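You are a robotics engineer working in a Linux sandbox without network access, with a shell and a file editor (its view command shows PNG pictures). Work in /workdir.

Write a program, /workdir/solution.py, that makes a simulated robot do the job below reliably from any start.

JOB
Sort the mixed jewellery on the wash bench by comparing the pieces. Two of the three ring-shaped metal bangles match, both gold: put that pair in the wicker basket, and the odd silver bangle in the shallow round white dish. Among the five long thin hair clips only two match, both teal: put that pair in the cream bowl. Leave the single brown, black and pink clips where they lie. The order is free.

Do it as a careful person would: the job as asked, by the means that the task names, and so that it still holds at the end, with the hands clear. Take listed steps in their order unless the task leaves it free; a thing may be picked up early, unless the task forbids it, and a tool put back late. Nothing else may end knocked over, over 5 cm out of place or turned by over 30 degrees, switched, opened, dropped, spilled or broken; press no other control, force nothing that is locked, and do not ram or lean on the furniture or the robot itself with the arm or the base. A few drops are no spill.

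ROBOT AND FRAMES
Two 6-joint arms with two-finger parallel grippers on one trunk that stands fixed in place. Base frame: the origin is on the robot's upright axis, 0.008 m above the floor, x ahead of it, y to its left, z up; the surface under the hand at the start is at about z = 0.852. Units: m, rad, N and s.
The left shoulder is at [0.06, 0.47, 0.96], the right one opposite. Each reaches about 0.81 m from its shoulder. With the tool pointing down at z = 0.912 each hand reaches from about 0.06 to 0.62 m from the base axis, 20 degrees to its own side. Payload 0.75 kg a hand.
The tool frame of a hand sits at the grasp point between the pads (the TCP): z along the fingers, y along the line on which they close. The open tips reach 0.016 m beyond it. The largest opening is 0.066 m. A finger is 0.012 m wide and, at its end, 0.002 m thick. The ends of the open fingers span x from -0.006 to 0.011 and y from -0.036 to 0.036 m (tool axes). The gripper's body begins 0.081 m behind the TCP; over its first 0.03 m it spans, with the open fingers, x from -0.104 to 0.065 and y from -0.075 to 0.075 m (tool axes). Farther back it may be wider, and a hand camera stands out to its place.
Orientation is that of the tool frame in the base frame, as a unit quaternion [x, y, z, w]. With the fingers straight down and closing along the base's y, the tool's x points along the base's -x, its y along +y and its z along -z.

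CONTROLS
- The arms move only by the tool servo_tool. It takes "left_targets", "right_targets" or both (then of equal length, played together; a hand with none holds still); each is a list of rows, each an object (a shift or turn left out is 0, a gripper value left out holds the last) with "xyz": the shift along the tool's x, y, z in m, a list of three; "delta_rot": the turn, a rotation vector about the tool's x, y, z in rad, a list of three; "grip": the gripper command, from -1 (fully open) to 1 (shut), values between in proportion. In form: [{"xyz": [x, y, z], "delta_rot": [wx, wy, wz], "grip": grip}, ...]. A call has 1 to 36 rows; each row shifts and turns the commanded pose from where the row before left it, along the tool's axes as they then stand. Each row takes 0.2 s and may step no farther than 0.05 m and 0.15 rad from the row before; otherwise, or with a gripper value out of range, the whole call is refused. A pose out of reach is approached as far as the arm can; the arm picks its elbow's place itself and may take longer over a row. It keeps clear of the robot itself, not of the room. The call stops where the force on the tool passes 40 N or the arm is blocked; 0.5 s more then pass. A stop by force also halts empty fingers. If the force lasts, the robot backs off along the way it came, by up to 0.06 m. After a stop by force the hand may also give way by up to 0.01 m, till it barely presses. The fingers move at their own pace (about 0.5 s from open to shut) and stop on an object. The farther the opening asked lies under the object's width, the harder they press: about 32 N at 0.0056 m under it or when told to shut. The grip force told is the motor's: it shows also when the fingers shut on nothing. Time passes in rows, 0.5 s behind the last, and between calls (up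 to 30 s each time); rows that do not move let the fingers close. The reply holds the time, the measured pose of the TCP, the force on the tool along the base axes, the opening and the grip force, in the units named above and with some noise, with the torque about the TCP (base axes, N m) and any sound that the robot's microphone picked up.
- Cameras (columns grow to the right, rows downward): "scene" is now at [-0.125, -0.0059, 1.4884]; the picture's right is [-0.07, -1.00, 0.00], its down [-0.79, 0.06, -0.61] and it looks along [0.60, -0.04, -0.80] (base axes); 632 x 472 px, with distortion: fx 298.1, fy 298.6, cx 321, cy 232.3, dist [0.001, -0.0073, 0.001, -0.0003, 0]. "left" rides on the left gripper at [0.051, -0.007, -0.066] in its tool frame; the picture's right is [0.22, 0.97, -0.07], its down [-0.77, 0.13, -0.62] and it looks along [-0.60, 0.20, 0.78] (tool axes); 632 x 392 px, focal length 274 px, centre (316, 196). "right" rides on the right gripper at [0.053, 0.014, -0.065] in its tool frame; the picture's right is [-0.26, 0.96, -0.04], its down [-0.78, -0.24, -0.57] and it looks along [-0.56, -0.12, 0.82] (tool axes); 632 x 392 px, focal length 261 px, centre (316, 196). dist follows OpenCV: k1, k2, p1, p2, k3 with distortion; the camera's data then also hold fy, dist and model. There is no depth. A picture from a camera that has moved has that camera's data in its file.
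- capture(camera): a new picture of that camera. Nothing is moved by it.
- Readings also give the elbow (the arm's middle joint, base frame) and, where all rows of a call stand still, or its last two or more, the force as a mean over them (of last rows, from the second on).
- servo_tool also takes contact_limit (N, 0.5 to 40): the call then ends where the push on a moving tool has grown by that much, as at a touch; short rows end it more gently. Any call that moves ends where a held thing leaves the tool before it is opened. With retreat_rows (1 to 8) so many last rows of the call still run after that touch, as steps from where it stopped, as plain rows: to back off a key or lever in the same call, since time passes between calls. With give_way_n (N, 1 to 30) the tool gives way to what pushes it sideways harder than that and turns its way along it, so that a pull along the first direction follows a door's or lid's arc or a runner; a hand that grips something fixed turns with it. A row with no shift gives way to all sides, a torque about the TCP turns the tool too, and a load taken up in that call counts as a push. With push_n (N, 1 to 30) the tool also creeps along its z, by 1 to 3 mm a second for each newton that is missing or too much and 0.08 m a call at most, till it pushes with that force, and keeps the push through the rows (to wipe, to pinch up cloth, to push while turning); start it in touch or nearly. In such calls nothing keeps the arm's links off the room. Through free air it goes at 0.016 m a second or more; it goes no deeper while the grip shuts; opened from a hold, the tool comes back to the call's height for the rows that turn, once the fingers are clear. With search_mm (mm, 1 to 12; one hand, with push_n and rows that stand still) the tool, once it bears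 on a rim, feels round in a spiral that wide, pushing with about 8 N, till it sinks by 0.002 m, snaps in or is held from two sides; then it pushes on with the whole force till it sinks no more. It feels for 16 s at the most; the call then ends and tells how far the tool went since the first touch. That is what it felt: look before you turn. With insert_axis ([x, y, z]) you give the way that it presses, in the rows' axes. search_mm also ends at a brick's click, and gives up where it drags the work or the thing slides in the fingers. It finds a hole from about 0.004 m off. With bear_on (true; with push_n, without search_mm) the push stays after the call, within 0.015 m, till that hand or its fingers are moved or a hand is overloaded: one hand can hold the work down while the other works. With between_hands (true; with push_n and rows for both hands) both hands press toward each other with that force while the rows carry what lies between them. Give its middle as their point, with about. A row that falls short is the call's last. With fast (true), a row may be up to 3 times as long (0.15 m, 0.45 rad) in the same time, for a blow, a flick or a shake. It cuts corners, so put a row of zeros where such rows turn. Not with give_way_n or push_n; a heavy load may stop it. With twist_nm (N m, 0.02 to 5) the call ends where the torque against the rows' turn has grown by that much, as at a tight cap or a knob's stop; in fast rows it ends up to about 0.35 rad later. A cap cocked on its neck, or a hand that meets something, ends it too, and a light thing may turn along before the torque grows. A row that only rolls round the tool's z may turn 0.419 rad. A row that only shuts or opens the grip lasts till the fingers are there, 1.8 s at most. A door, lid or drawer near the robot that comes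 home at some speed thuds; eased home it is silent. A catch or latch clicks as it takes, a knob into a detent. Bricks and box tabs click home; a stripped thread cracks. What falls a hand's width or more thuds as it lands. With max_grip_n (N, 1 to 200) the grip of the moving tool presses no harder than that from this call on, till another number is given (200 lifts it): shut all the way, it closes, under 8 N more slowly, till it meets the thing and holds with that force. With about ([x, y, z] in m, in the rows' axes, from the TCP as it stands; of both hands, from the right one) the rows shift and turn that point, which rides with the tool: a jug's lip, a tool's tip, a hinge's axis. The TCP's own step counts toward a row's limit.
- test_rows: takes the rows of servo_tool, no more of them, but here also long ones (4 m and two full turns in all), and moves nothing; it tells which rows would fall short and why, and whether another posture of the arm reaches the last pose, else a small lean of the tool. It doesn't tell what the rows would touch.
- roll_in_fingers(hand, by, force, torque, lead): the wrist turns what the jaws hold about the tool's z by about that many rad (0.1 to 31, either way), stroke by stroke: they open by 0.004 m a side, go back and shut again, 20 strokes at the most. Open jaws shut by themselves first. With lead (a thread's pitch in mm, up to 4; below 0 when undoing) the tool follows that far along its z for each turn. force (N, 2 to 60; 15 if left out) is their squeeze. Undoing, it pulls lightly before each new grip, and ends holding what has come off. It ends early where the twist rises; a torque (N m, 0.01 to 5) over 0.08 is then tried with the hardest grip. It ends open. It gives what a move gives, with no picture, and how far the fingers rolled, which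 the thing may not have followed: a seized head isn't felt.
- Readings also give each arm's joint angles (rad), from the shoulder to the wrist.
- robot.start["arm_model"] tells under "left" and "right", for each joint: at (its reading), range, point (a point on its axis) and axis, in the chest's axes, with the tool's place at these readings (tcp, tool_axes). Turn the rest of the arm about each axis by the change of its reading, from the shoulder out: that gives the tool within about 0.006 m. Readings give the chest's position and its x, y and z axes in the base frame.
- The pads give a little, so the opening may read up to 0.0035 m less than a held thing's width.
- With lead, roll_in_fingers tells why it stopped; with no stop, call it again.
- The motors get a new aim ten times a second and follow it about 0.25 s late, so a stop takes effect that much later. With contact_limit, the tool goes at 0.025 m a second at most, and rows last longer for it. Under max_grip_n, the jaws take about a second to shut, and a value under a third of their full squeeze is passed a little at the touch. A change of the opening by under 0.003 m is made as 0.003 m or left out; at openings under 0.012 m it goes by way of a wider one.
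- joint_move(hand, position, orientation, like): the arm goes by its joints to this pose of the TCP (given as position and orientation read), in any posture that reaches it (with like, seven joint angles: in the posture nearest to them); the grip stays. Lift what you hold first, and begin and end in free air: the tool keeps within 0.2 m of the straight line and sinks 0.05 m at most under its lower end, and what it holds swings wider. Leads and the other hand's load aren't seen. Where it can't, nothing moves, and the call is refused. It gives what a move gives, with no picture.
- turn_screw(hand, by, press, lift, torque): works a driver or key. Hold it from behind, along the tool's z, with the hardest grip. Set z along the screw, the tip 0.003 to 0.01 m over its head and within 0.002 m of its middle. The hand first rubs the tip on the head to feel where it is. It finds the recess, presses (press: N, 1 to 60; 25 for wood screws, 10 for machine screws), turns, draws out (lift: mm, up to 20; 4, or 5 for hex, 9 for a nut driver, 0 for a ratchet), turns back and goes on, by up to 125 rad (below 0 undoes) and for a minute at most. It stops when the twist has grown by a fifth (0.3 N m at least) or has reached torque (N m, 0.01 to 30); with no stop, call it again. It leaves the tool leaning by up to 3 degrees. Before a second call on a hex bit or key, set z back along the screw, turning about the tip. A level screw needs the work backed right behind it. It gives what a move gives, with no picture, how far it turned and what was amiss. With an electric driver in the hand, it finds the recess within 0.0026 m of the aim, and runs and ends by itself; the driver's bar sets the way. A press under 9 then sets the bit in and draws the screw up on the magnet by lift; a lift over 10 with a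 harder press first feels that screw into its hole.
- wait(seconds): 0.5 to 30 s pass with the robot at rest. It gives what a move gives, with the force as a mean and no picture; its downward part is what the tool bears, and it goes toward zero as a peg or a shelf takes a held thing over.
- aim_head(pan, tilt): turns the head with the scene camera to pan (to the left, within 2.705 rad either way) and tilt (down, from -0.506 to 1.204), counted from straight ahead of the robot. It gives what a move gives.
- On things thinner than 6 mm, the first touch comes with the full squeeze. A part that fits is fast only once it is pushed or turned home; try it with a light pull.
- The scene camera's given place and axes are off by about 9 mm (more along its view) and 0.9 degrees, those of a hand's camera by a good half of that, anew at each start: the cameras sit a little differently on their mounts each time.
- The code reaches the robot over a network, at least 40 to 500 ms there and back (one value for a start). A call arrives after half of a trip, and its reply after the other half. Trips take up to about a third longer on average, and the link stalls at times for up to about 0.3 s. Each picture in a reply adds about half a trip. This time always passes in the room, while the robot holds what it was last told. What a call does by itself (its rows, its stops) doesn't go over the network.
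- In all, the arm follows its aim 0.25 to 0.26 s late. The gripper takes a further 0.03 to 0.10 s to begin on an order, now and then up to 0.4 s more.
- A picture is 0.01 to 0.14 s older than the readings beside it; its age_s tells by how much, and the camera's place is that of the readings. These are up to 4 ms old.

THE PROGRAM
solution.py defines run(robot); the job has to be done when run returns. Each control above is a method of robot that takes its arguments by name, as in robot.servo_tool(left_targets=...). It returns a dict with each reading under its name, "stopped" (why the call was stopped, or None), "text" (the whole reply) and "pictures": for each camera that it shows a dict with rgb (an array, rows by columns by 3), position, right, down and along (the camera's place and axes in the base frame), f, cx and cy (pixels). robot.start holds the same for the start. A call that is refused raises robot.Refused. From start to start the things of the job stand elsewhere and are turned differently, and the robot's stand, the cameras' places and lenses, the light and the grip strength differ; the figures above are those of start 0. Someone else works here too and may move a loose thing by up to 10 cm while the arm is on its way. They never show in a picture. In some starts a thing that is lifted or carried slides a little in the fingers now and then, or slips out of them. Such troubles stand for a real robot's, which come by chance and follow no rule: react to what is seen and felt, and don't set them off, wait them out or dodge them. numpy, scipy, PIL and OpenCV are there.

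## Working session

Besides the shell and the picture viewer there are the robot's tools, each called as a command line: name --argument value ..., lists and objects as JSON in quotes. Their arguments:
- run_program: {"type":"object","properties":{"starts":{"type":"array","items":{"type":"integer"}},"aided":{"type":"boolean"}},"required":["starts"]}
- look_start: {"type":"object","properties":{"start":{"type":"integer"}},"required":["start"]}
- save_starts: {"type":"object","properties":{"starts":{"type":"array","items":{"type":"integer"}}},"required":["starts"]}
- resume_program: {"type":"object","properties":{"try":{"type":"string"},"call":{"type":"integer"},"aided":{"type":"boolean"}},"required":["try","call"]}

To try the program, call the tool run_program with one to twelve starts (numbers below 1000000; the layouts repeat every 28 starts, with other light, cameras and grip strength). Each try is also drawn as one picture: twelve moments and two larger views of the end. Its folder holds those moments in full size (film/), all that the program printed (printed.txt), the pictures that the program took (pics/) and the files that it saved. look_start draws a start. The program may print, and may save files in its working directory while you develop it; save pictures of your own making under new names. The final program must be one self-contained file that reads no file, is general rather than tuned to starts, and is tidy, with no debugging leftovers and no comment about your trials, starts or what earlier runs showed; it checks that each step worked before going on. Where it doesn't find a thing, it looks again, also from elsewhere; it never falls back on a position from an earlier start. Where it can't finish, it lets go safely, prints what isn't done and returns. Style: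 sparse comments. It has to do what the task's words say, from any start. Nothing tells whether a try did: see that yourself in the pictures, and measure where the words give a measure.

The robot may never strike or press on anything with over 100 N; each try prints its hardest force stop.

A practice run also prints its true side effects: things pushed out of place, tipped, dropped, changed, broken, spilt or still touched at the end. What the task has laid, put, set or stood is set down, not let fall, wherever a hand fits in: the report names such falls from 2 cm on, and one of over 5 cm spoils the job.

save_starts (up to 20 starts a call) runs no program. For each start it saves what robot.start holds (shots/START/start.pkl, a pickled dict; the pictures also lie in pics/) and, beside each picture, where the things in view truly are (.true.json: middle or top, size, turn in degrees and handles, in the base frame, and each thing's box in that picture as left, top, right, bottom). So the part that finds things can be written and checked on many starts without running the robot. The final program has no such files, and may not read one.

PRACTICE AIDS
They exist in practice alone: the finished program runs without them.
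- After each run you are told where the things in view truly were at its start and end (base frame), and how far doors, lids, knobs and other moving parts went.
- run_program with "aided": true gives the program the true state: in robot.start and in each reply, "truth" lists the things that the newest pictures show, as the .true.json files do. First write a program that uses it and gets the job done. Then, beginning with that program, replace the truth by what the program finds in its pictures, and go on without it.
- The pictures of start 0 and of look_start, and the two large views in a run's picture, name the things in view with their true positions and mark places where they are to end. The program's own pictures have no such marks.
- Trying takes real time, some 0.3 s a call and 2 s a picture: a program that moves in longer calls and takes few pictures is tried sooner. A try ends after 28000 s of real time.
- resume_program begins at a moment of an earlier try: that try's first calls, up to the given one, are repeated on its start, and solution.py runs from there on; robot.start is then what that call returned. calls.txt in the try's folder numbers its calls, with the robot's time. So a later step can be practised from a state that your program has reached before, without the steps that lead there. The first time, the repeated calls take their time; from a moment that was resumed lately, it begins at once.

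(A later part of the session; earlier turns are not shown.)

```bash
cd /workdir && sed -n 1,400p src/a_see.py
```

```text
"""Sorts the bangles and the teal hair clips into the basket, the dish and the bowl.

Things are kept in the bench frame: x and y as the scene camera sees them, z from the bench top.
Where that frame lies for the arms is learned from the hand cameras and by touch.
"""
import contextlib
import copy
import itertools
import re
from dataclasses import dataclass, replace

import cv2
import numpy as np
from scipy import ndimage
from scipy.spatial.transform import Rotation

HOME_OF = {"gold": "basket", "silver": "dish", "teal": "bowl"}
WANTED = {"gold": 2, "silver": 1, "teal": 2}
NAME = {"gold": "gold bangle", "silver": "silver bangle", "teal": "teal clip"}

NOMINAL_BENCH_Z = 0.86
RING_OUT, RING_IN, RING_MID, RING_HEIGHT = 0.033, 0.030, 0.0315, 0.011
CLIP_LENGTH, CLIP_WIDTH, CLIP_HEIGHT = 0.089, 0.012, 0.012
BASKET_HALF = np.array([0.110, 0.080])
RIM_RADIUS = {"bowl": 0.060, "dish": 0.054}
RIM_HEIGHT = {"basket": 0.050, "bowl": 0.052, "dish": 0.027}
FLOOR = 0.006
CLIP_REST = {"basket": FLOOR, "bowl": 0.026, "dish": 0.018}

UP = np.array([0.0, 0.0, 1.0])
DOWN = np.diag([-1.0, 1.0, -1.0])
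TIP = np.array([0.0028, 0.0, 0.016])
FULL_OPEN = 0.066
# Corners of one finger in the tool frame, y counted from its pad; the first five are its outline.
FINGER = np.array([
    [0.0161, 0.0213, -0.028], [0.0075, 0.0014, 0.016], [0.0078, -0.0005, 0.016],
    [-0.0021, -0.0005, 0.016], [-0.0178, 0.0038, -0.028], [0.0180, 0.0038, -0.028],
    [-0.0178, 0.0213, -0.028], [0.0270, 0.0270, -0.038], [0.0270, 0.0040, -0.038],
    [-0.0300, 0.0050, -0.060], [-0.0300, 0.0270, -0.060], [0.0270, 0.0270, -0.054],
    [0.0270, 0.0050, -0.054]])

CELL = 0.003
GRID_CORNER = np.array([0.10, -0.72])
GRID = np.stack(np.meshgrid(GRID_CORNER[0] + CELL * np.arange(250),
                            GRID_CORNER[1] + CELL * np.arange(480), [0.0], indexing="ij"), -1)[:, :, 0]


@dataclass(eq=False)
class Thing:
    kind: str
    pos: np.ndarray  # middle of its underside
    yaw: float = 0.0
    scale: float = 1.0
    score: float = 0.0
    tint: float = 0.0
    close: bool = False  # known from a hand camera rather than from the scene camera
    lean: tuple = (0.0, 0.0)  # about x and y

    @property
    def axes(self):
        return turn(1, self.lean[1]) @ turn(0, self.lean[0]) @ turn(2, self.yaw)


def apart(a, b):
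    return np.linalg.norm((a - b)[..., :2], axis=-1)


def nearest(things, pos, within):
    return min((t for t in things if apart(t.pos, pos) < within), key=lambda t: apart(t.pos, pos), default=None)


def wrap(angle, period=2 * np.pi):
    return (angle + period / 2) % period - period / 2


def turn(axis, angle):
    return Rotation.from_rotvec(np.multiply.outer(angle, np.eye(3)[axis])).as_matrix()


def circle(n):
    angle = np.arange(n) * 2 * np.pi / n
    return np.stack([np.cos(angle), np.sin(angle), 0 * angle], -1)


def lattice(*axes):
    return np.stack(np.meshgrid(*axes, indexing="ij"), -1).reshape(-1, len(axes))


def patch(middle, reach, step):
    ticks = np.arange(-round(reach / step), round(reach / step) + 1) * step
    return lattice(ticks, ticks, [0.0]).reshape(len(ticks), len(ticks), 3) + middle


def blur(image, sigma):
    return cv2.GaussianBlur(image.astype(np.float32), (0, 0), sigma)


def disc(radius):
    return cv2.getStructuringElement(cv2.MORPH_ELLIPSE, (2 * int(round(radius)) + 1,) * 2)


def climb(score, start, steps):
    """Pattern search for the maximum of a function that scores many rows of values at once."""
    moves = lattice(*[[0, -1, 1]] * len(start))
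    best = np.array(start, float)
    for step in steps:
        for _ in range(12):
            values = score(best + moves * step)
            best = best + moves[values.argmax()] * step
            if values.argmax() == 0:
                break
    return best, float(values.max())


def peaks(values, floor, spacing, count):
    top = (values == ndimage.maximum_filter(values, spacing)) & (values > floor)
    return [tuple(i) for i in np.argwhere(top)[np.argsort(-values[top])[:count]]]


def outline(thing):
    """Points on a thing, whose hull is about its shape."""
    if thing.kind == "teal":
        local = lattice(np.linspace(-0.5, 0.5, 9) * CLIP_LENGTH, [-CLIP_WIDTH / 2, CLIP_WIDTH / 2], [0, CLIP_HEIGHT])
    elif thing.kind == "basket":
        local = lattice([-1, 1], [-1, 1], [0, 1]) * [*BASKET_HALF, RIM_HEIGHT["basket"]]
    elif thing.kind in RIM_RADIUS:
        rim = circle(24) * RIM_RADIUS[thing.kind]
        local = np.vstack([0.55 * rim, rim + UP * RIM_HEIGHT[thing.kind]])
    else:
        local = np.vstack([circle(18) * RING_OUT, circle(18) * RING_OUT + UP * RING_HEIGHT])
    return thing.pos + thing.scale * local @ thing.axes.T


def inset(vessel, points):
    """How far points lie inside a vessel's rim, seen from above."""
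    if vessel.kind == "basket":
        local = np.abs((points - vessel.pos) @ vessel.axes)[..., :2]
        return (BASKET_HALF * vessel.scale - local).min(-1)
    return RIM_RADIUS[vessel.kind] * vessel.scale - apart(points, vessel.pos)


class View:
    """A picture as log colours, with its camera and a mask of what the robot does not hide."""

    def __init__(self, picture, shift):
        self.pos = np.array(picture["position"], float) + shift
        self.axes = np.array([picture[key] for key in ("right", "down", "along")], float)
        self.focal = np.array([picture["f"], picture.get("fy", picture["f"])], np.float32)
        self.middle = np.array([picture["cx"], picture["cy"]], np.float32)
        self.dist = np.array(picture.get("dist", (0, 0)), np.float32)
        self.log = np.log(blur(picture["rgb"], 0.7) + 10)
        red, green, self.blue = cv2.split(self.log)
        self.cool = self.blue - red
        self.green = 2 * green - 1.3 * red - 0.7 * self.blue
        faint = (green - red > 0.08) & (self.cool > -0.06) & (self.blue - green < 0.75 * (green - red))
        self.teal = ndimage.binary_propagation(faint & (green - red > 0.17) & (self.cool > 0.1), mask=faint)
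        self.glare = (green - red > 0.04) & (self.cool > 0.05) & (green > 4.6) & ~self.teal
        self.seen = np.ones_like(red)

    def project(self, points):
        local = ((points - self.pos) @ self.axes.T).astype(np.float32)
        flat = np.clip(local[..., :2] / np.maximum(local[..., 2:], 1e-3), -30, 30)
        r2 = np.minimum(flat[..., :1] ** 2 + flat[..., 1:] ** 2, 2.5)
        return flat * (1 + self.dist[0] * r2 + self.dist[1] * r2 ** 2) * self.focal + self.middle

    def pixel_size(self, point):
        return max(float((point - self.pos) @ self.axes[2]), 0.03) / float(self.focal[0])

    @staticmethod
    def read(image, pixels):
        count = pixels.size // 2
        rows = np.resize(pixels.astype(np.float32), (count // 512 + 1, 512, 2))
        values = cv2.remap(image.astype(np.float32, copy=False), rows, None, cv2.INTER_LINEAR)
        return values.reshape(-1, *image.shape[2:])[:count].reshape(pixels.shape[:-1] + image.shape[2:])

    def at(self, image, points):
        return self.read(image, self.project(points))

    def sees(self, points):
        return self.at(self.seen, points) > 0.99

    def cover(self, hulls, margin):
        """Mask of the convex hulls of point sets, widened by a margin in pixels."""
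        mask = np.zeros(self.seen.shape, np.uint8)
        for points in hulls:
            cv2.fillConvexPoly(mask, cv2.convexHull(np.round(self.project(points)).astype(np.int32)), 1)
        return cv2.dilate(mask, disc(margin)) > 0

    def hiding(self, hulls, margin):
        view = copy.copy(self)
        view.seen = self.seen * ~self.cover(hulls, margin)
        return view

    def edges(self, sigma, faint):
        """Edge directions as doubled-angle vectors, of unit length for clear edges, and the seen mask."""
        across, down = (cv2.Sobel(self.log, cv2.CV_32F, *order, scale=1 / 8) * self.seen[..., None]
                        for order in ((1, 0), (0, 1)))
        xx, yy, xy = (blur((a * b).mean(-1), sigma) for a, b in ((across, across), (down, down), (across, down)))
        weight = self.seen / (xx + yy + faint ** 2)
        return np.dstack([(xx - yy) * weight, 2 * xy * weight, self.seen])


def camera_error(view, tool, axes, opening):
    """Shift of a hand camera in the tool frame that puts the fingers' outline on their picture."""
    corners = np.stack([(FINGER[:5] + [0, opening / 2, 0]) * [1, side, 1] for side in (1, -1)])
    light = np.exp(view.log[..., 0] / 2) / 5
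    stations = np.r_[np.linspace(0.2, 0.97, 16), 1.3, 1.7, np.linspace(2.1, 2.9, 8), np.linspace(3.03, 3.8, 16)]
    edge, part = stations.astype(int), (stations % 1)[:, None]

    def contrast(shifts, gap):
        pixels = view.project(tool + (corners - shifts[:, None, None]) @ axes.T)
        first, run = pixels[:, :, edge], np.diff(pixels, axis=2)[:, :, edge]
        normal = run[..., ::-1] * [1, -1] / (np.linalg.norm(run, axis=-1, keepdims=True) + 1e-6)
        normal *= gap * np.sign(((first - pixels.mean(2, keepdims=True)) * normal).sum(-1, keepdims=True))
        spots = first + run * part
        return np.tanh(view.read(light, spots + normal) - view.read(light, spots - normal)).mean((1, 2))

    ticks = np.arange(-8, 9) * 0.0025
    starts = lattice(ticks, ticks, ticks)
    fits = []
    for shift in starts[np.argsort(-contrast(starts, 7))[:6]]:
        for step, gap in ((0.0012, 5), (0.0006, 3), (0.0003, 1.5)):
            shift, score = climb(lambda s: contrast(s, gap), shift, [step])
        fits.append((shift, score))
    return max(fits, key=lambda fit: fit[1])


def edge_match(view, field, points, tangents):
    """How well the edges in a picture run along curves; hidden parts count a little against."""
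    pixels = view.project(points)
    run = view.project(points + 0.001 * tangents) - pixels
    dx, dy = run[..., 0], run[..., 1]
    found = view.read(field, pixels)
    match = (found[..., 0] * (dy * dy - dx * dx) - found[..., 1] * 2 * dx * dy) / (dx * dx + dy * dy + 1e-9)
    return match.mean(-1) / np.maximum(0.15 + 0.85 * found[..., 2].mean(-1), 0.55)


def ring_match(view, field, fits):
    """How well bangles (x, y, z, tilt about x, tilt about y) match the edges in a picture."""
    out, tilts = circle(36), turn(0, -fits[:, 3]) @ turn(1, -fits[:, 4])
    eye = tilts[0] @ (view.pos - fits[0, :3])
    near, far = UP * RING_HEIGHT * (eye[2] > 0), UP * RING_HEIGHT * (eye[2] <= 0)
    rims = np.vstack([out * RING_OUT + near, out * RING_IN + near,
                      out * np.where(out @ eye > RING_OUT, RING_OUT, RING_IN)[:, None] + far])
    return edge_match(view, field, fits[:, None, :3] + rims @ tilts, np.tile(np.cross(UP, out), (3, 1)) @ tilts)


def fit_ring(view, stages, place, lean, freedoms):
    """Refines a bangle's place; after x and y, the freedoms are its distance and its two tilts."""
    basis = np.diag([1.0, 1.0, 0.0, 25.0, 25.0])
    basis[2, :3] = 2 * (view.pos - place) / np.linalg.norm(view.pos - place)
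    basis, best = basis[:freedoms], np.zeros(freedoms)

    def match(field, changes):
        return ring_match(view, field, np.r_[place, lean] + changes) - changes ** 2 @ [150, 150, 150, 4, 4]

    for field, steps in stages:
        best, score = climb(lambda rows: match(field, rows @ basis), best, steps)
    return Thing("ring", place + best @ basis[:, :3], score=score, lean=tuple(lean + best @ basis[:, 3:] * any(lean)))


def distinct(rings):
    kept = []
    for ring in sorted(rings, key=lambda ring: -ring.score):
        if ring.score > 0.3 and not nearest(kept, ring.pos, 0.025):
            kept.append(ring)
    return kept


def find_rings(view, area, depth=0.0, lean=(0.0, 0.0)):
    """Bangles lying at the places of a grid, or up to depth above or below; tint is low for gold."""
    middle = area.mean((0, 1))
    step, size = area[1, 0, 0] - area[0, 0, 0], view.pixel_size(middle)
    coarse = view.edges(max(1.0, 0.6 * step / size), 0.012)
    fine, sharp = view.edges(1.0, 0.015), view.edges(1.0, 0.06)
    axes = Thing("ring", middle, lean=lean).axes
    out, up = circle(24) @ axes.T, axes[:, 2]
    top = out * RING_MID + up * RING_HEIGHT * (1.0 if size < 0.002 else 0.5)
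    starts = []
    for rise in np.linspace(-depth, depth, 2 * round(depth / 0.005) + 1):
        places = area + (view.pos - area) * rise / (view.pos[2] - middle[2])
        match = np.array([edge_match(view, coarse, row[:, None] + top, np.cross(up, out)) for row in places])
        starts += [(match[i], places[i]) for i in peaks(match, 0.2, int(0.02 / step), 16)]
    stages = [(fine, (0.002, 0.001)), (sharp, (0.0007, 0.0003)), (fine, (0.0,))]
    starts = sorted(starts, key=lambda start: -start[0])[:16]
    rings = distinct(fit_ring(view, stages, place, lean, 3 if depth else 2) for _, place in starts)
    if depth:
        # A hand leans by some degrees more or less than it reads, so the bench seems tilted.
        stages.insert(0, (view.edges(2.5, 0.015), (0.002, 0.001)))
        rings = distinct(fit_ring(view, stages, ring.pos, lean, 5) for ring in rings[:5])
    rings = [ring for ring in rings if abs(ring.pos[2] - middle[2]) < depth + 0.006]
    for ring in rings:
        ring.tint = ring_tint(view, ring)
        ring.kind = metal(ring.tint)
    return rings


def metal(tint):
    return "gold" if tint < -0.17 else "silver"


def colours_round(view, ring, *circles):
    points = ring.pos + np.vstack([circle(36) * radius + UP * height for radius, height in circles])
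    return view.at(view.log, points)[view.sees(points)]


def ring_tint(view, ring):
    """How much bluer a ring is than its ground: about zero for silver, well below for gold."""
    band = colours_round(view, ring, (RING_MID, 0.006), (RING_MID, RING_HEIGHT))
    ground = colours_round(view, ring, (0.012, 0.006), (0.050, 0.006))
    if min(len(band), len(ground)) < 10:
        return 0.0
    red, _, blue = np.log(np.exp(band).mean(0) / np.exp(ground).mean(0))
    ring.ab = np.log(np.exp(band).mean(0)); ring.ag = np.log(np.exp(ground).mean(0))  # DEV
    return float(blue - red)


def is_hollow(view, ring):
    """Whether the same ground shows within a ring as around it."""
    within = colours_round(view, ring, (0.006, 0.006), (0.013, 0.006))
    around = colours_round(view, ring, (0.050, 0.006), (0.056, 0.006))
    if min(len(within), len(around)) < 10:
        return False
    band = colours_round(view, ring, (RING_MID, 0.006), (RING_MID, 0.010)); g = np.median(within, 0)  # DEV
    ring.old = float(np.median(band[:, 2] - band[:, 0]) - (g[2] - g[0]))  # DEV
    change = around - np.median(within, 0)
    return np.quantile(np.linalg.norm(change - 0.8 * change.mean(1, keepdims=True), axis=1), 0.3) < 0.16


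def best_box(value, step, half, border, angles):
    """Best place and turn for a box that is high in a square patch of values, with a low border."""
    n = len(value)
    inner = tuple(2 * int(round(h / step - 0.5)) + 1 for h in half[::-1])
    outer = tuple(k + 2 * int(round(border / step)) for k in inner)
    best = (-np.inf, None, None)
    for angle in angles:
        warp = cv2.getRotationMatrix2D(((n - 1) / 2,) * 2, -np.degrees(angle), 1)
        turned = cv2.warpAffine(value.astype(np.float32), warp, (n, n))
        within, whole = (cv2.boxFilter(turned, -1, k, normalize=False, borderType=cv2.BORDER_CONSTANT)
                         for k in (inner, outer))
        score = blur(within / np.prod(inner) - (whole - within) / (np.prod(outer) - np.prod(inner)), 1.0) / 2
        index = np.unravel_index(score.argmax(), score.shape)
        if score[index] > best[0]:
            best = (float(score[index]), turn(2, angle)[:, :2] @ (np.array(index) - (n - 1) / 2) * step, angle)
    return best


def fill_jaws(teal, step):
    """Closes the gap that shows between the jaws of a clip on its side."""
    return cv2.morphologyEx(teal.astype(np.uint8), cv2.MORPH_CLOSE, disc(0.006 / step)) > 0


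def teal_cover(view, bowl):
    """How much teal shows in the bowl, in units of one clip's top."""
    points = patch(bowl.pos + UP * 0.02, 0.07, 0.001)
    teal = fill_jaws(view.at(view.teal * view.seen, points) > 0.5, 0.001) & (apart(points, bowl.pos) < 0.052)
    return teal.sum() * 0.001 ** 2 / (CLIP_LENGTH * CLIP_WIDTH)


def find_clips(view, area):
    """Teal rods of a clip's size that lie at the places of a grid."""
    lift, step = UP * CLIP_HEIGHT / 2, 0.0015
    teal = view.teal * view.seen
    labels, _ = ndimage.label(view.at(teal, area + lift) > 0.5)
    sizes = np.bincount(labels.ravel()) * (area[1, 0, 0] - area[0, 0, 0]) ** 2
    clips = []
    for label in 1 + np.flatnonzero((sizes[1:] > 2e-4) & (sizes[1:] < 6e-3)):
        blob = area[labels == label]
        middle = blob.mean(0)
        points, size = patch(middle, 0.11, step), view.pixel_size(middle)
        value = view.at(2 * teal - view.seen * ~view.glare, points + lift)
        value[fill_jaws(value > 0, step)] = 1
        half, taken = (CLIP_LENGTH / 2, 0.0065 + size), list(clips)
        for _ in range(3):
            for clip in taken:
                value[on_clip(clip, points, 0.003 + 3 * size) & (value > 0)] = 0
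            _, _, yaw = best_box(value, step, half, 0.012, np.radians(np.arange(0, 180, 6)))
            score, offset, yaw = best_box(value, step, half, 0.012, yaw + np.radians(np.arange(-4, 5)))
            clip = Thing("teal", middle + offset, yaw, score=score)
            if score < 0.3 or value[on_clip(clip, points, 0)].mean() < 0.25:
                break
            centre_clip(clip, points, value)
            clip.tint = float(np.median(view.at(view.blue - view.log[..., 1], points[on_clip(clip, points, 0) & (value > 0)] + lift)))  # DEV
            taken.append(clip)
            if on_clip(clip, blob, 0).any():
                clips.append(clip)
    return sorted(clips, key=lambda clip: -clip.score)


def on_clip(clip, points, margin):
    local = np.abs((points - clip.pos) @ clip.axes)
    return (local[..., 0] < CLIP_LENGTH / 2 + margin) & (local[..., 1] < CLIP_WIDTH / 2 + margin)


def centre_clip(clip, points, value):
    """Lays a clip's axis on the middle line of its teal strip."""
    local = (points - clip.pos) @ clip.axes
    strip = np.abs(local[..., 1]) < 0.015
    slices = []
    for along in np.arange(-0.042, 0.043, 0.006):
```

```bash
cd /workdir && sed -n 400,760p src/a_see.py
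```

```text
    for along in np.arange(-0.042, 0.043, 0.006):
        cut = strip & (np.abs(local[..., 0] - along) < 0.003)
        if cut.any() and np.abs(value[cut]).mean() > 0.85 and 0.2 < (value[cut] > 0).mean() < 0.8:
            slices.append((along, local[..., 1][cut & (value > 0)].mean()))
    if len(slices) >= 5:
        along, across = np.array(slices).T
        slope = np.median([(across[j] - across[i]) / (along[j] - along[i])
                           for i, j in itertools.combinations(range(len(along)), 2)])
        clip.pos = clip.pos + clip.axes[:, 1] * np.median(across - slope * along)
        clip.yaw += np.arctan(slope)


def rim_contrast(view, places, radii, gap):
    """How clearly circles part a pale inside from a darker outside."""
    out = circle(40)
    pale = np.dstack([view.blue, view.seen])
    inner, outer, deep = (view.at(pale, places[:, None] + out * radius[:, None, None])
                          for radius in (radii - gap, radii + gap, radii * 0.75))
    seen = inner[..., 1] * outer[..., 1] > 0.98
    inside = np.where(deep[..., 1] > 0.99, np.minimum(inner[..., 0], deep[..., 0] + 0.4), inner[..., 0])
    return (np.tanh((inside - outer[..., 0]) / 0.35) * seen).mean(1) / np.maximum(0.15 + 0.85 * seen.mean(1), 0.45)


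def find_rims(view, area, kind, count):
    """Pale round vessels of about the size of the given kind that stand at the places of a grid."""
    step, lift, radius = area[1, 0, 0] - area[0, 0, 0], UP * RIM_HEIGHT[kind], RIM_RADIUS[kind]
    coarse = np.array([rim_contrast(view, row + lift, np.full(len(row), radius), 0.011) for row in area])
    found = []
    for index in peaks(coarse, 0.25, int(0.04 / step), count):
        fit = np.r_[area[index][:2], radius]
        for gap in (0.007, max(0.002, 1.5 * view.pixel_size(area[index]))):
            fit, score = climb(lambda f: rim_contrast(view, f * [1, 1, 0] + lift, f[:, 2], gap), fit, (0.002, 0.0007))
        vessel = Thing(kind, fit * [1, 1, 0], scale=(fit[2] - view.pixel_size(area[index])) / radius, score=score)
        points = vessel.pos + lift + np.vstack([circle(24) * fit[2] * part for part in (0.3, 0.6, 0.8)])
        points = points[view.sees(points)]
        if 0.74 < vessel.scale < 1.16 and score > 0.45 and len(points):
            vessel.tint = float(np.median(view.at(view.cool, points)))
            found.append(vessel)
    return sorted(found, key=lambda vessel: -vessel.score)


def rim_shift(view, vessel):
    """How far from its expected place a close picture shows a vessel's rim; zero if that isn't clear."""
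    # A held bangle hides much of the dish, so there a far match can't be trusted.
    reach = 22 if vessel.kind == "bowl" else 8
    out = circle(72)
    radius, top = RIM_RADIUS[vessel.kind] * vessel.scale, vessel.pos + UP * RIM_HEIGHT[vessel.kind] * vessel.scale

    def match(field, shifts, gap):
        edge = edge_match(view, field, top + shifts[:, None] + out * radius, np.cross(UP, out))
        pale = rim_contrast(view, top + shifts, np.full(len(shifts), radius), gap)
        return 0.6 * edge + 0.4 * pale - np.minimum(apart(shifts, 0) / 0.06, 0.3) ** 2 - (shifts[:, 2] / 0.04) ** 2

    coarse, fine = view.edges(0.0012 / view.pixel_size(top), 0.02), view.edges(1.5, 0.04)
    ticks = np.arange(-reach, reach + 1) * 0.002
    starts = lattice(ticks, ticks, np.arange(-2, 3) * 0.004)
    shift, score = climb(lambda shifts: match(fine, shifts, 0.002),
                         starts[match(coarse, starts, 0.003).argmax()], (0.001, 0.0005))
    dev("rim", shift, score)  # DEV
    return shift * (score > 0.3)


def is_changed(before, now, thing):
    """Whether two scene pictures clearly differ where a thing was, shadows aside."""
    shown = before.cover([outline(thing)], 3)
    both = shown & (cv2.erode(now.seen * before.seen, disc(2)) > 0)
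    if both.sum() < 0.3 * shown.sum():
        return None
    old, new = ((view.log - blur(view.log, 2.5))[both].ravel() for view in (before, now))
    dev("ncc", thing.kind, np.corrcoef(old, new)[0, 1], both.sum() / shown.sum())  # DEV
    return bool(np.corrcoef(old, new)[0, 1] < 0.45)


class Wood:
    """Where a scene picture shows bare bench top, and how its colours depart from that wood."""

    def __init__(self, view):
        grey = view.log.mean(-1)
        rough = blur(np.abs(grey - blur(grey, 1.0)), 1.5)
        cool, green = blur(view.cool, 0.8), blur(view.green, 1.0)
        rows, columns = np.indices(grey.shape) / 300.0
        terms = np.dstack([1 + 0 * grey, grey, rows, columns, columns ** 2])
        points = lattice(np.arange(0.28, 0.54, 0.008), np.arange(-0.65, 0.65, 0.008), [0.0])
        picked = tuple(view.project(points[view.sees(points)]).astype(int).T[::-1])
        self.rough = np.log(rough / np.quantile(rough[picked], 0.3) + 1e-3)
        plain = (self.rough[picked] < 0.4) & (np.abs(cool[picked] - np.median(cool[picked])) < 0.25)
        usual = plain
        for _ in range(3):
            self.cool, self.green = (image - terms @ np.linalg.lstsq(terms[picked][usual], image[picked][usual], rcond=None)[0]
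                                     for image in (cool, green))
            self.bare = (np.abs(self.cool) < 0.12) & (np.abs(self.green) < 0.11)
            usual = plain & self.bare[picked]
        self.bare &= self.rough < 1.5
        smooth = view.at(self.bare & (self.rough < 0.7), GRID) > 0.5
        labels, _ = ndimage.label(cv2.morphologyEx(smooth.astype(np.uint8), cv2.MORPH_OPEN, disc(0.03 / CELL)))
        wide = np.isin(labels, 1 + np.flatnonzero(np.bincount(labels[60:].ravel())[1:] * CELL ** 2 > 0.01))
        self.top = np.zeros(wide.shape, np.uint8)
        if wide.any():
            cv2.fillConvexPoly(self.top, cv2.convexHull(np.argwhere(wide)[:, ::-1].astype(np.int32)), 1)
        self.top = np.maximum.accumulate(cv2.dilate(self.top, disc(0.012 / CELL)), 0) > 0


def cell_of(points):
    index = np.round((points[..., :2] - GRID_CORNER) / CELL).astype(int)
    return np.clip(index[..., 0], 0, GRID.shape[0] - 1), np.clip(index[..., 1], 0, GRID.shape[1] - 1)


def basket_match(view, wood, fits):
    """How well baskets (x, y, yaw, scale) match a rough, straw-coloured shape with a darker floor."""
    ticks = np.linspace(-0.75, 0.75, 16)
    rim = np.vstack([lattice(ticks, [-1, 1], [0]), lattice([-1, 1], ticks, [0])])
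    axes, place, scale = turn(2, -fits[:, 2]), fits[:, None, :3] * [1, 1, 0], fits[:, 3, None, None]
    outward = np.trunc(rim) @ axes
    top = place + scale * ((rim * [*BASKET_HALF, 0]) @ axes + UP * RIM_HEIGHT["basket"])
    facing = ((view.pos - top) * outward).sum(-1, keepdims=True) / view.pos[2]
    border = np.where(facing > 0.15, top * [1, 1, 0] - 0.004 * outward, top)
    floor_border = np.where(facing > -0.1, top, top * [1, 1, 0] + UP * FLOOR) - 0.008 * outward
    cues = np.dstack([wood.green - 0.5 * wood.cool, np.minimum(wood.rough, 1.6), view.seen])
    inner, edge, outer, beyond = (view.at(cues, border + outward * by) for by in (-0.003, 0.002, 0.006, 0.016))
    wall, floor = (view.at(view.log, floor_border + outward * by)[..., 1] for by in (0.005, -0.005))
    seen = inner[..., 2] * beyond[..., 2] > 0.98
    match = (0.35 * np.tanh((inner - outer)[..., 0] / 0.15) + 0.2 * np.tanh((edge - beyond)[..., 1] / 0.8)
             + 0.45 * np.tanh((wall - floor) / 0.5))
    return (match * seen).mean(1) / np.maximum(seen.mean(1), 0.25) - 3 * (fits[:, 3] - 1) ** 2


def find_basket(view, wood):
    """The basket in a scene picture: a rough, warm-coloured box on the smooth wood."""
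    wicker = np.clip(np.minimum((wood.rough - 0.9) / 0.3, (0.08 - blur(wood.cool, 1.5)) / 0.06), -1, 1)
    middle = np.array([0.42, 0.0, RIM_HEIGHT["basket"] / 2])
    value = view.at(wicker * view.seen, patch(middle, 0.55, 0.005))
    unit, ticks = np.array([1, 1, 10, 8]), np.arange(-4, 5) * 0.007
    baskets = []
    for angles in np.radians(np.arange(-45, 135, 5)).reshape(2, -1):
        filled, offset, yaw = best_box(value, 0.005, BASKET_HALF + [0.028, 0.012], 0.025, angles)
        starts = np.r_[(middle + offset)[:2], yaw, 1] + lattice(ticks, ticks, ticks[1:-1], ticks[3:6]) * unit
        for band in np.split(starts, 3) if filled > 0.35 else ():
            fit, score = climb(lambda fits: basket_match(view, wood, fits),
                               band[basket_match(view, wood, band).argmax()], (0.003 * unit, 0.001 * unit))
            baskets.append(Thing("basket", fit[:3] * [1, 1, 0], fit[2], fit[3], score))
    return max(baskets, key=lambda basket: basket.score, default=None)


def clutter_heights(view, wood, known):
    """A cautious height map of all else: thin shapes lie flat, broad ones may stand as tall as they look."""
    other = ~wood.bare & ~view.cover([outline(thing) for thing in known], 3)
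    heights = 0.018 * cv2.morphologyEx((view.at(other, GRID + UP * 0.006) > 0.5).astype(np.uint8), cv2.MORPH_OPEN, disc(1))
    solid = (other & (wood.cool > 0.1)).astype(np.uint8)
    solid = cv2.morphologyEx(solid, cv2.MORPH_OPEN, disc(0.011 / view.pixel_size(np.array([0.55, 0, 0]))))
    # The foot of a thing takes on the colour of the wood.
    footed, solid = (cv2.dilate(solid, np.ones((rows, 3), np.uint8), anchor=(1, rows - 1)) for rows in (5, 1))
    standing = np.ones(heights.shape, bool)
    for level in np.arange(0.0, 0.161, 0.008):
        standing &= view.at(footed if level < 0.03 else solid, GRID + UP * level) > 0.5
        heights[standing] = np.maximum(heights[standing], level)
    # Tall crockery may have a handle that juts out beyond its foot.
    pale = view.at(other & (view.blue > np.median(view.blue[wood.bare]) + 0.4), GRID + UP * 0.08) > 0.5
    crockery = cv2.morphologyEx((standing & pale).astype(np.uint8), cv2.MORPH_OPEN, disc(0.015 / CELL))
    heights = np.maximum(heights, 0.11 * cv2.dilate(cv2.dilate(crockery, disc(0.045 / CELL)) * pale, disc(2)))
    return heights * cv2.erode(wood.top.astype(np.uint8), disc(0.015 / CELL))


class Bench:
    """What is known to lie where."""

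    def __init__(self):
        self.vessels = {}
        self.loose = []
        self.stored = []
        self.clutter = np.zeros(GRID.shape[:2])
        self.top = np.zeros(GRID.shape[:2], bool)

    def read(self, view):
        wood = Wood(view)
        self.top = wood.top
        for kind, vessel in dict(self.round_vessels(view), basket=find_basket(view, wood)).items():
            if vessel:
                self.move_vessel(vessel)
        view = view.hiding(map(outline, self.vessels.values()), 2)
        rings = [ring for ring in find_rings(view, GRID[20:215]) if ring.score > 0.62 and is_hollow(view, ring)]
        clips = [clip for clip in find_clips(view, GRID[20:215, 35:-35])
                 if clip.score > (0.42 if nearest(self.vessels.values(), clip.pos, 0.4) else 0.65)]
        pieces = list(filter(self.carries, rings + clips))
        self.clutter = clutter_heights(view, wood, pieces + list(self.vessels.values()))
        self.loose = [piece for piece in self.loose if piece.close]
        self.add(pieces)

    def inspect(self, view, spot):
        """Notes the pieces that a hand camera shows around a place."""
        area, bowl = patch(spot, 0.13, CELL), self.vessels.get("bowl")
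        if bowl:
            view.pos -= rim_shift(view, bowl) * [1, 1, 0]
        pieces = [ring for ring in find_rings(view, area, 0.015) if ring.score > 0.62]
        for ring in pieces:
            ring.pos[2] = FLOOR * any(inset(vessel, ring.pos) > 0 for vessel in self.vessels.values())
        if self.missing("gold") + self.missing("silver") > sum(piece.kind != "teal" for piece in self.loose):
            placed = self.stored + list(filter(self.is_home, pieces))
            pieces = distinct(pieces + [ring for ring in self.leaning_rings(view, area) if not nearest(placed, ring.pos, 0.04)][:1])
        if bowl:
            if apart(spot, bowl.pos) < 0.02:
                count = min(round(teal_cover(view, bowl) + 0.15), WANTED["teal"]) - self.count("teal")
                self.stored += [Thing("teal", bowl.pos + UP * 0.02) for _ in range(count)]
            view = view.hiding([outline(bowl)], 4)
        for clip in find_clips(view, area):
            rest = sum(CLIP_REST[kind] for kind, vessel in self.vessels.items() if vessel is not bowl and inset(vessel, clip.pos) > 0)
            clip.pos = clip.pos + (view.pos - clip.pos) * rest / view.pos[2]
            if clip.score > 0.45 or self.is_under_rim(clip):
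                pieces.append(clip)
        dev("inspect", spot, *pieces, bowl and self.count("teal"))  # DEV
        self.add([replace(piece, close=True) for piece in pieces if self.carries(piece)])

    def leaning_rings(self, view, area):
        """Bangles that lie aslant at a vessel, with both their lower and their upper side borne."""
        heights, rings = cv2.dilate(self.heights(), disc(1)), []
        for slope, way in itertools.product((0.52, 0.95), circle(12)[:, :2]):
            for ring in find_rings(view, area + RING_MID * np.sin(slope) * UP, 0.015, slope * way):
                round_it = RING_MID * circle(36) @ ring.axes.T
                rests_at = heights[cell_of(ring.pos + round_it)] - round_it[:, 2]
                rise = round_it[:, 2] / round_it[:, 2].max()
                lower, upper = rests_at[rise < -0.9 * slope].max(), rests_at[rise > 0.25].max()
                # Seen edge on, a bangle can't be told from a piece of rim.
                openness = ring.axes[:, 2] @ (view.pos - ring.pos) / np.linalg.norm(view.pos - ring.pos)
                ring.pos[2] = lower
                if ring.score > 0.6 and openness > 0.6 and -0.012 < upper - lower < 0.023 * slope:
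                    rings += [ring for vessel in self.vessels.values() if inset(vessel, ring.pos) > -RING_OUT]
        return distinct(rings)

    def add(self, pieces):
        known = self.loose + self.stored
        for piece in sorted(pieces, key=lambda piece: not nearest(known, piece.pos, 0.035)):
            alike = ["teal"] if piece.kind == "teal" else ["gold", "silver"]
            # A bangle mirrors the vessel that it lies in, so there the count tells more than its tint.
            housed = next((kind for kind in alike if self.is_home(replace(piece, kind=kind))), None)
            same = (nearest([other for other in known if other.kind in alike], piece.pos, 0.035)
                    or nearest([other for other in known if other.kind == housed and other in self.stored], piece.pos, 0.3))
            if same:
                known.remove(same)
            elif not housed:
                self.loose.append(piece)
            elif self.missing(housed):
                self.stored.append(replace(piece, kind=housed))
            else:
                self.loose += [replace(piece, kind=kind) for kind in alike if self.missing(kind)]
        self.compare_bangles()

    def round_vessels(self, view):
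        found = {}
        for kind in set(RIM_RADIUS) & set(self.vessels):
            rims = find_rims(view, patch(self.vessels[kind].pos, 0.11, 0.006), kind, 3)
            found.update({kind: rim for rim in rims[:1] if rim.score > 0.7 and apart(rim.pos, self.vessels[kind].pos) < 0.11})
        if set(RIM_RADIUS) <= set(self.vessels):
            return found
        rims = [rim for rim in find_rims(view, GRID[20:225:2, ::2], "bowl", 10) if rim.score > 0.7 and self.carries(rim)]
        pair = rims[:1] + [rim for rim in rims if apart(rim.pos, rims[0].pos) > 0.07][:1]
        if len(pair) < 2:
            return {}
        # The bowl is the wider and the creamier of the two.
        dish, bowl = sorted(pair, key=lambda rim: rim.scale - 2 * rim.tint)
        return {"bowl": bowl, **{"dish": rim for rim in find_rims(view, patch(dish.pos, 0.06, 0.006), "dish", 1)}}

    def move_vessel(self, vessel):
        for piece in self.stored:
            if HOME_OF[piece.kind] == vessel.kind:
                piece.pos = piece.pos + vessel.pos - self.vessels[vessel.kind].pos
        self.vessels[vessel.kind] = vessel

    def carries(self, thing):
        """Whether a thing is on the bench top and, for a clip, in front of the brushes and tubes along its back."""
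        row, column = cell_of(thing.pos)
        return 0 < CELL * self.top[:row + 1, column].sum() < (0.36 if thing.kind == "teal" else 0.48)

    def compare_bangles(self):
        """Of the bangles still to sort, the least yellow is the silver one."""
        rings = [piece for piece in self.loose if piece.kind != "teal"]
        if len(rings) == self.missing("gold") + self.missing("silver"):
            for rank, ring in enumerate(sorted(rings, key=lambda ring: ring.tint)):
                ring.kind = "gold" if rank < self.missing("gold") else "silver"

    def count(self, kind):
        return sum(piece.kind == kind for piece in self.stored)

    def missing(self, kind):
        return max(0, WANTED[kind] - self.count(kind))

    def is_home(self, piece):
        home = self.vessels.get(HOME_OF[piece.kind])
        return bool(home and inset(home, piece.pos) > 0.025)

    def is_under_rim(self, piece):
        bowl = self.vessels.get("bowl")
        return bool(bowl and piece.kind == "teal" and (inset(bowl, outline(piece)) > -0.005).mean() > 0.35)

    def free_places(self, heights):
        """Bare places on the bench, first the roomy ones that both arms reach best."""
        room = CELL * ndimage.distance_transform_edt(self.top & (heights < 0.002))
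        merit = np.minimum(room, 0.065) - 0.25 * apart(np.abs(GRID), np.array([0.06, -0.47, 0.0]))
        return [Thing("bench", GRID[index]) for index in peaks(merit - (room < 0.047), -0.5, 11, 8)]

    def heights(self, without=None):
        heights = self.clutter.copy()
        for kind, vessel in self.vessels.items():
            depth = inset(vessel, GRID)
            wall = {"basket": (0.012, 0.015), "bowl": (0.002, 0.024), "dish": (0.002, 0.017)}[kind]
            heights[depth > -0.001] = np.interp(depth, wall, (RIM_HEIGHT[kind] * vessel.scale, FLOOR))[depth > -0.001]
        for piece in self.loose + self.stored:
            if piece is not without:
                on = on_clip(piece, GRID, 0.001) if piece.kind == "teal" else np.abs(apart(GRID, piece.pos) - RING_MID) < 0.003
                heights[on] = np.maximum(heights[on], piece.pos[2] + RING_HEIGHT)
        return heights


class Frame:
    """The bench frame's origin as the arms read it, which varies a little with the place and the arm."""

    def __init__(self, camera):
        self.camera = camera - UP * NOMINAL_BENCH_Z
        self.origin = UP * NOMINAL_BENCH_Z
        self.expected = self.origin.copy()
        self.side = None
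        self.fixes = []
        self.fixed_sides = set()

    def sensitivity(self, place):
        """How a place seems to shift with typical errors of the scene camera, and of one arm against the other."""
        ray = place - self.camera
        errors = np.hstack([np.diag([0.010, 0.010, 0.016]), 0.014 * np.cross(np.eye(3), ray).T])
        by_arm = 0.005 * np.eye(2) * {"left": 1, "right": -1, None: 0}[self.side]
        return np.hstack([((np.eye(3) - np.outer(ray, UP) / ray[2]) @ errors)[:2], by_arm])

    def fix(self, place):
        self.fixes.append((self.sensitivity(place), self.origin.copy()))
        self.fixed_sides.add(self.side)

    def centre_on(self, place, side=None):
        self.side = side
        if self.fixes:
            rows, origins = (np.vstack(column) for column in zip(*self.fixes))
            errors = np.linalg.solve(rows.T @ rows + 0.004 ** 2 * np.eye(8), rows.T @ origins[:, :2].ravel())
            self.expected = np.r_[self.sensitivity(place) @ errors, np.median(origins[:, 2])]
        self.origin[:] = self.expected

    def line_up(self, piece, seen):
        """Brings a piece to where a hand camera sees it: the frame shifts as far as is plausible, the piece the rest."""
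        offset = self.origin + seen.pos - piece.pos - self.expected
        if not self.fixes:
            limit = 0.055
        elif piece.close:
            limit = np.array([0.004, 0.004, 0.025])
        else:
            limit = np.array([0.012, 0.012, 0.008] if self.side in self.fixed_sides else [0.035, 0.035, 0.012])
        shift = np.clip(offset, -limit, limit)
        self.origin[:] = self.expected + shift
        piece.pos = piece.pos + (offset - shift) * [1, 1, 0]
        piece.yaw += wrap(seen.yaw - piece.yaw, np.pi)
        dev("line_up", offset, self.origin)  # DEV
```

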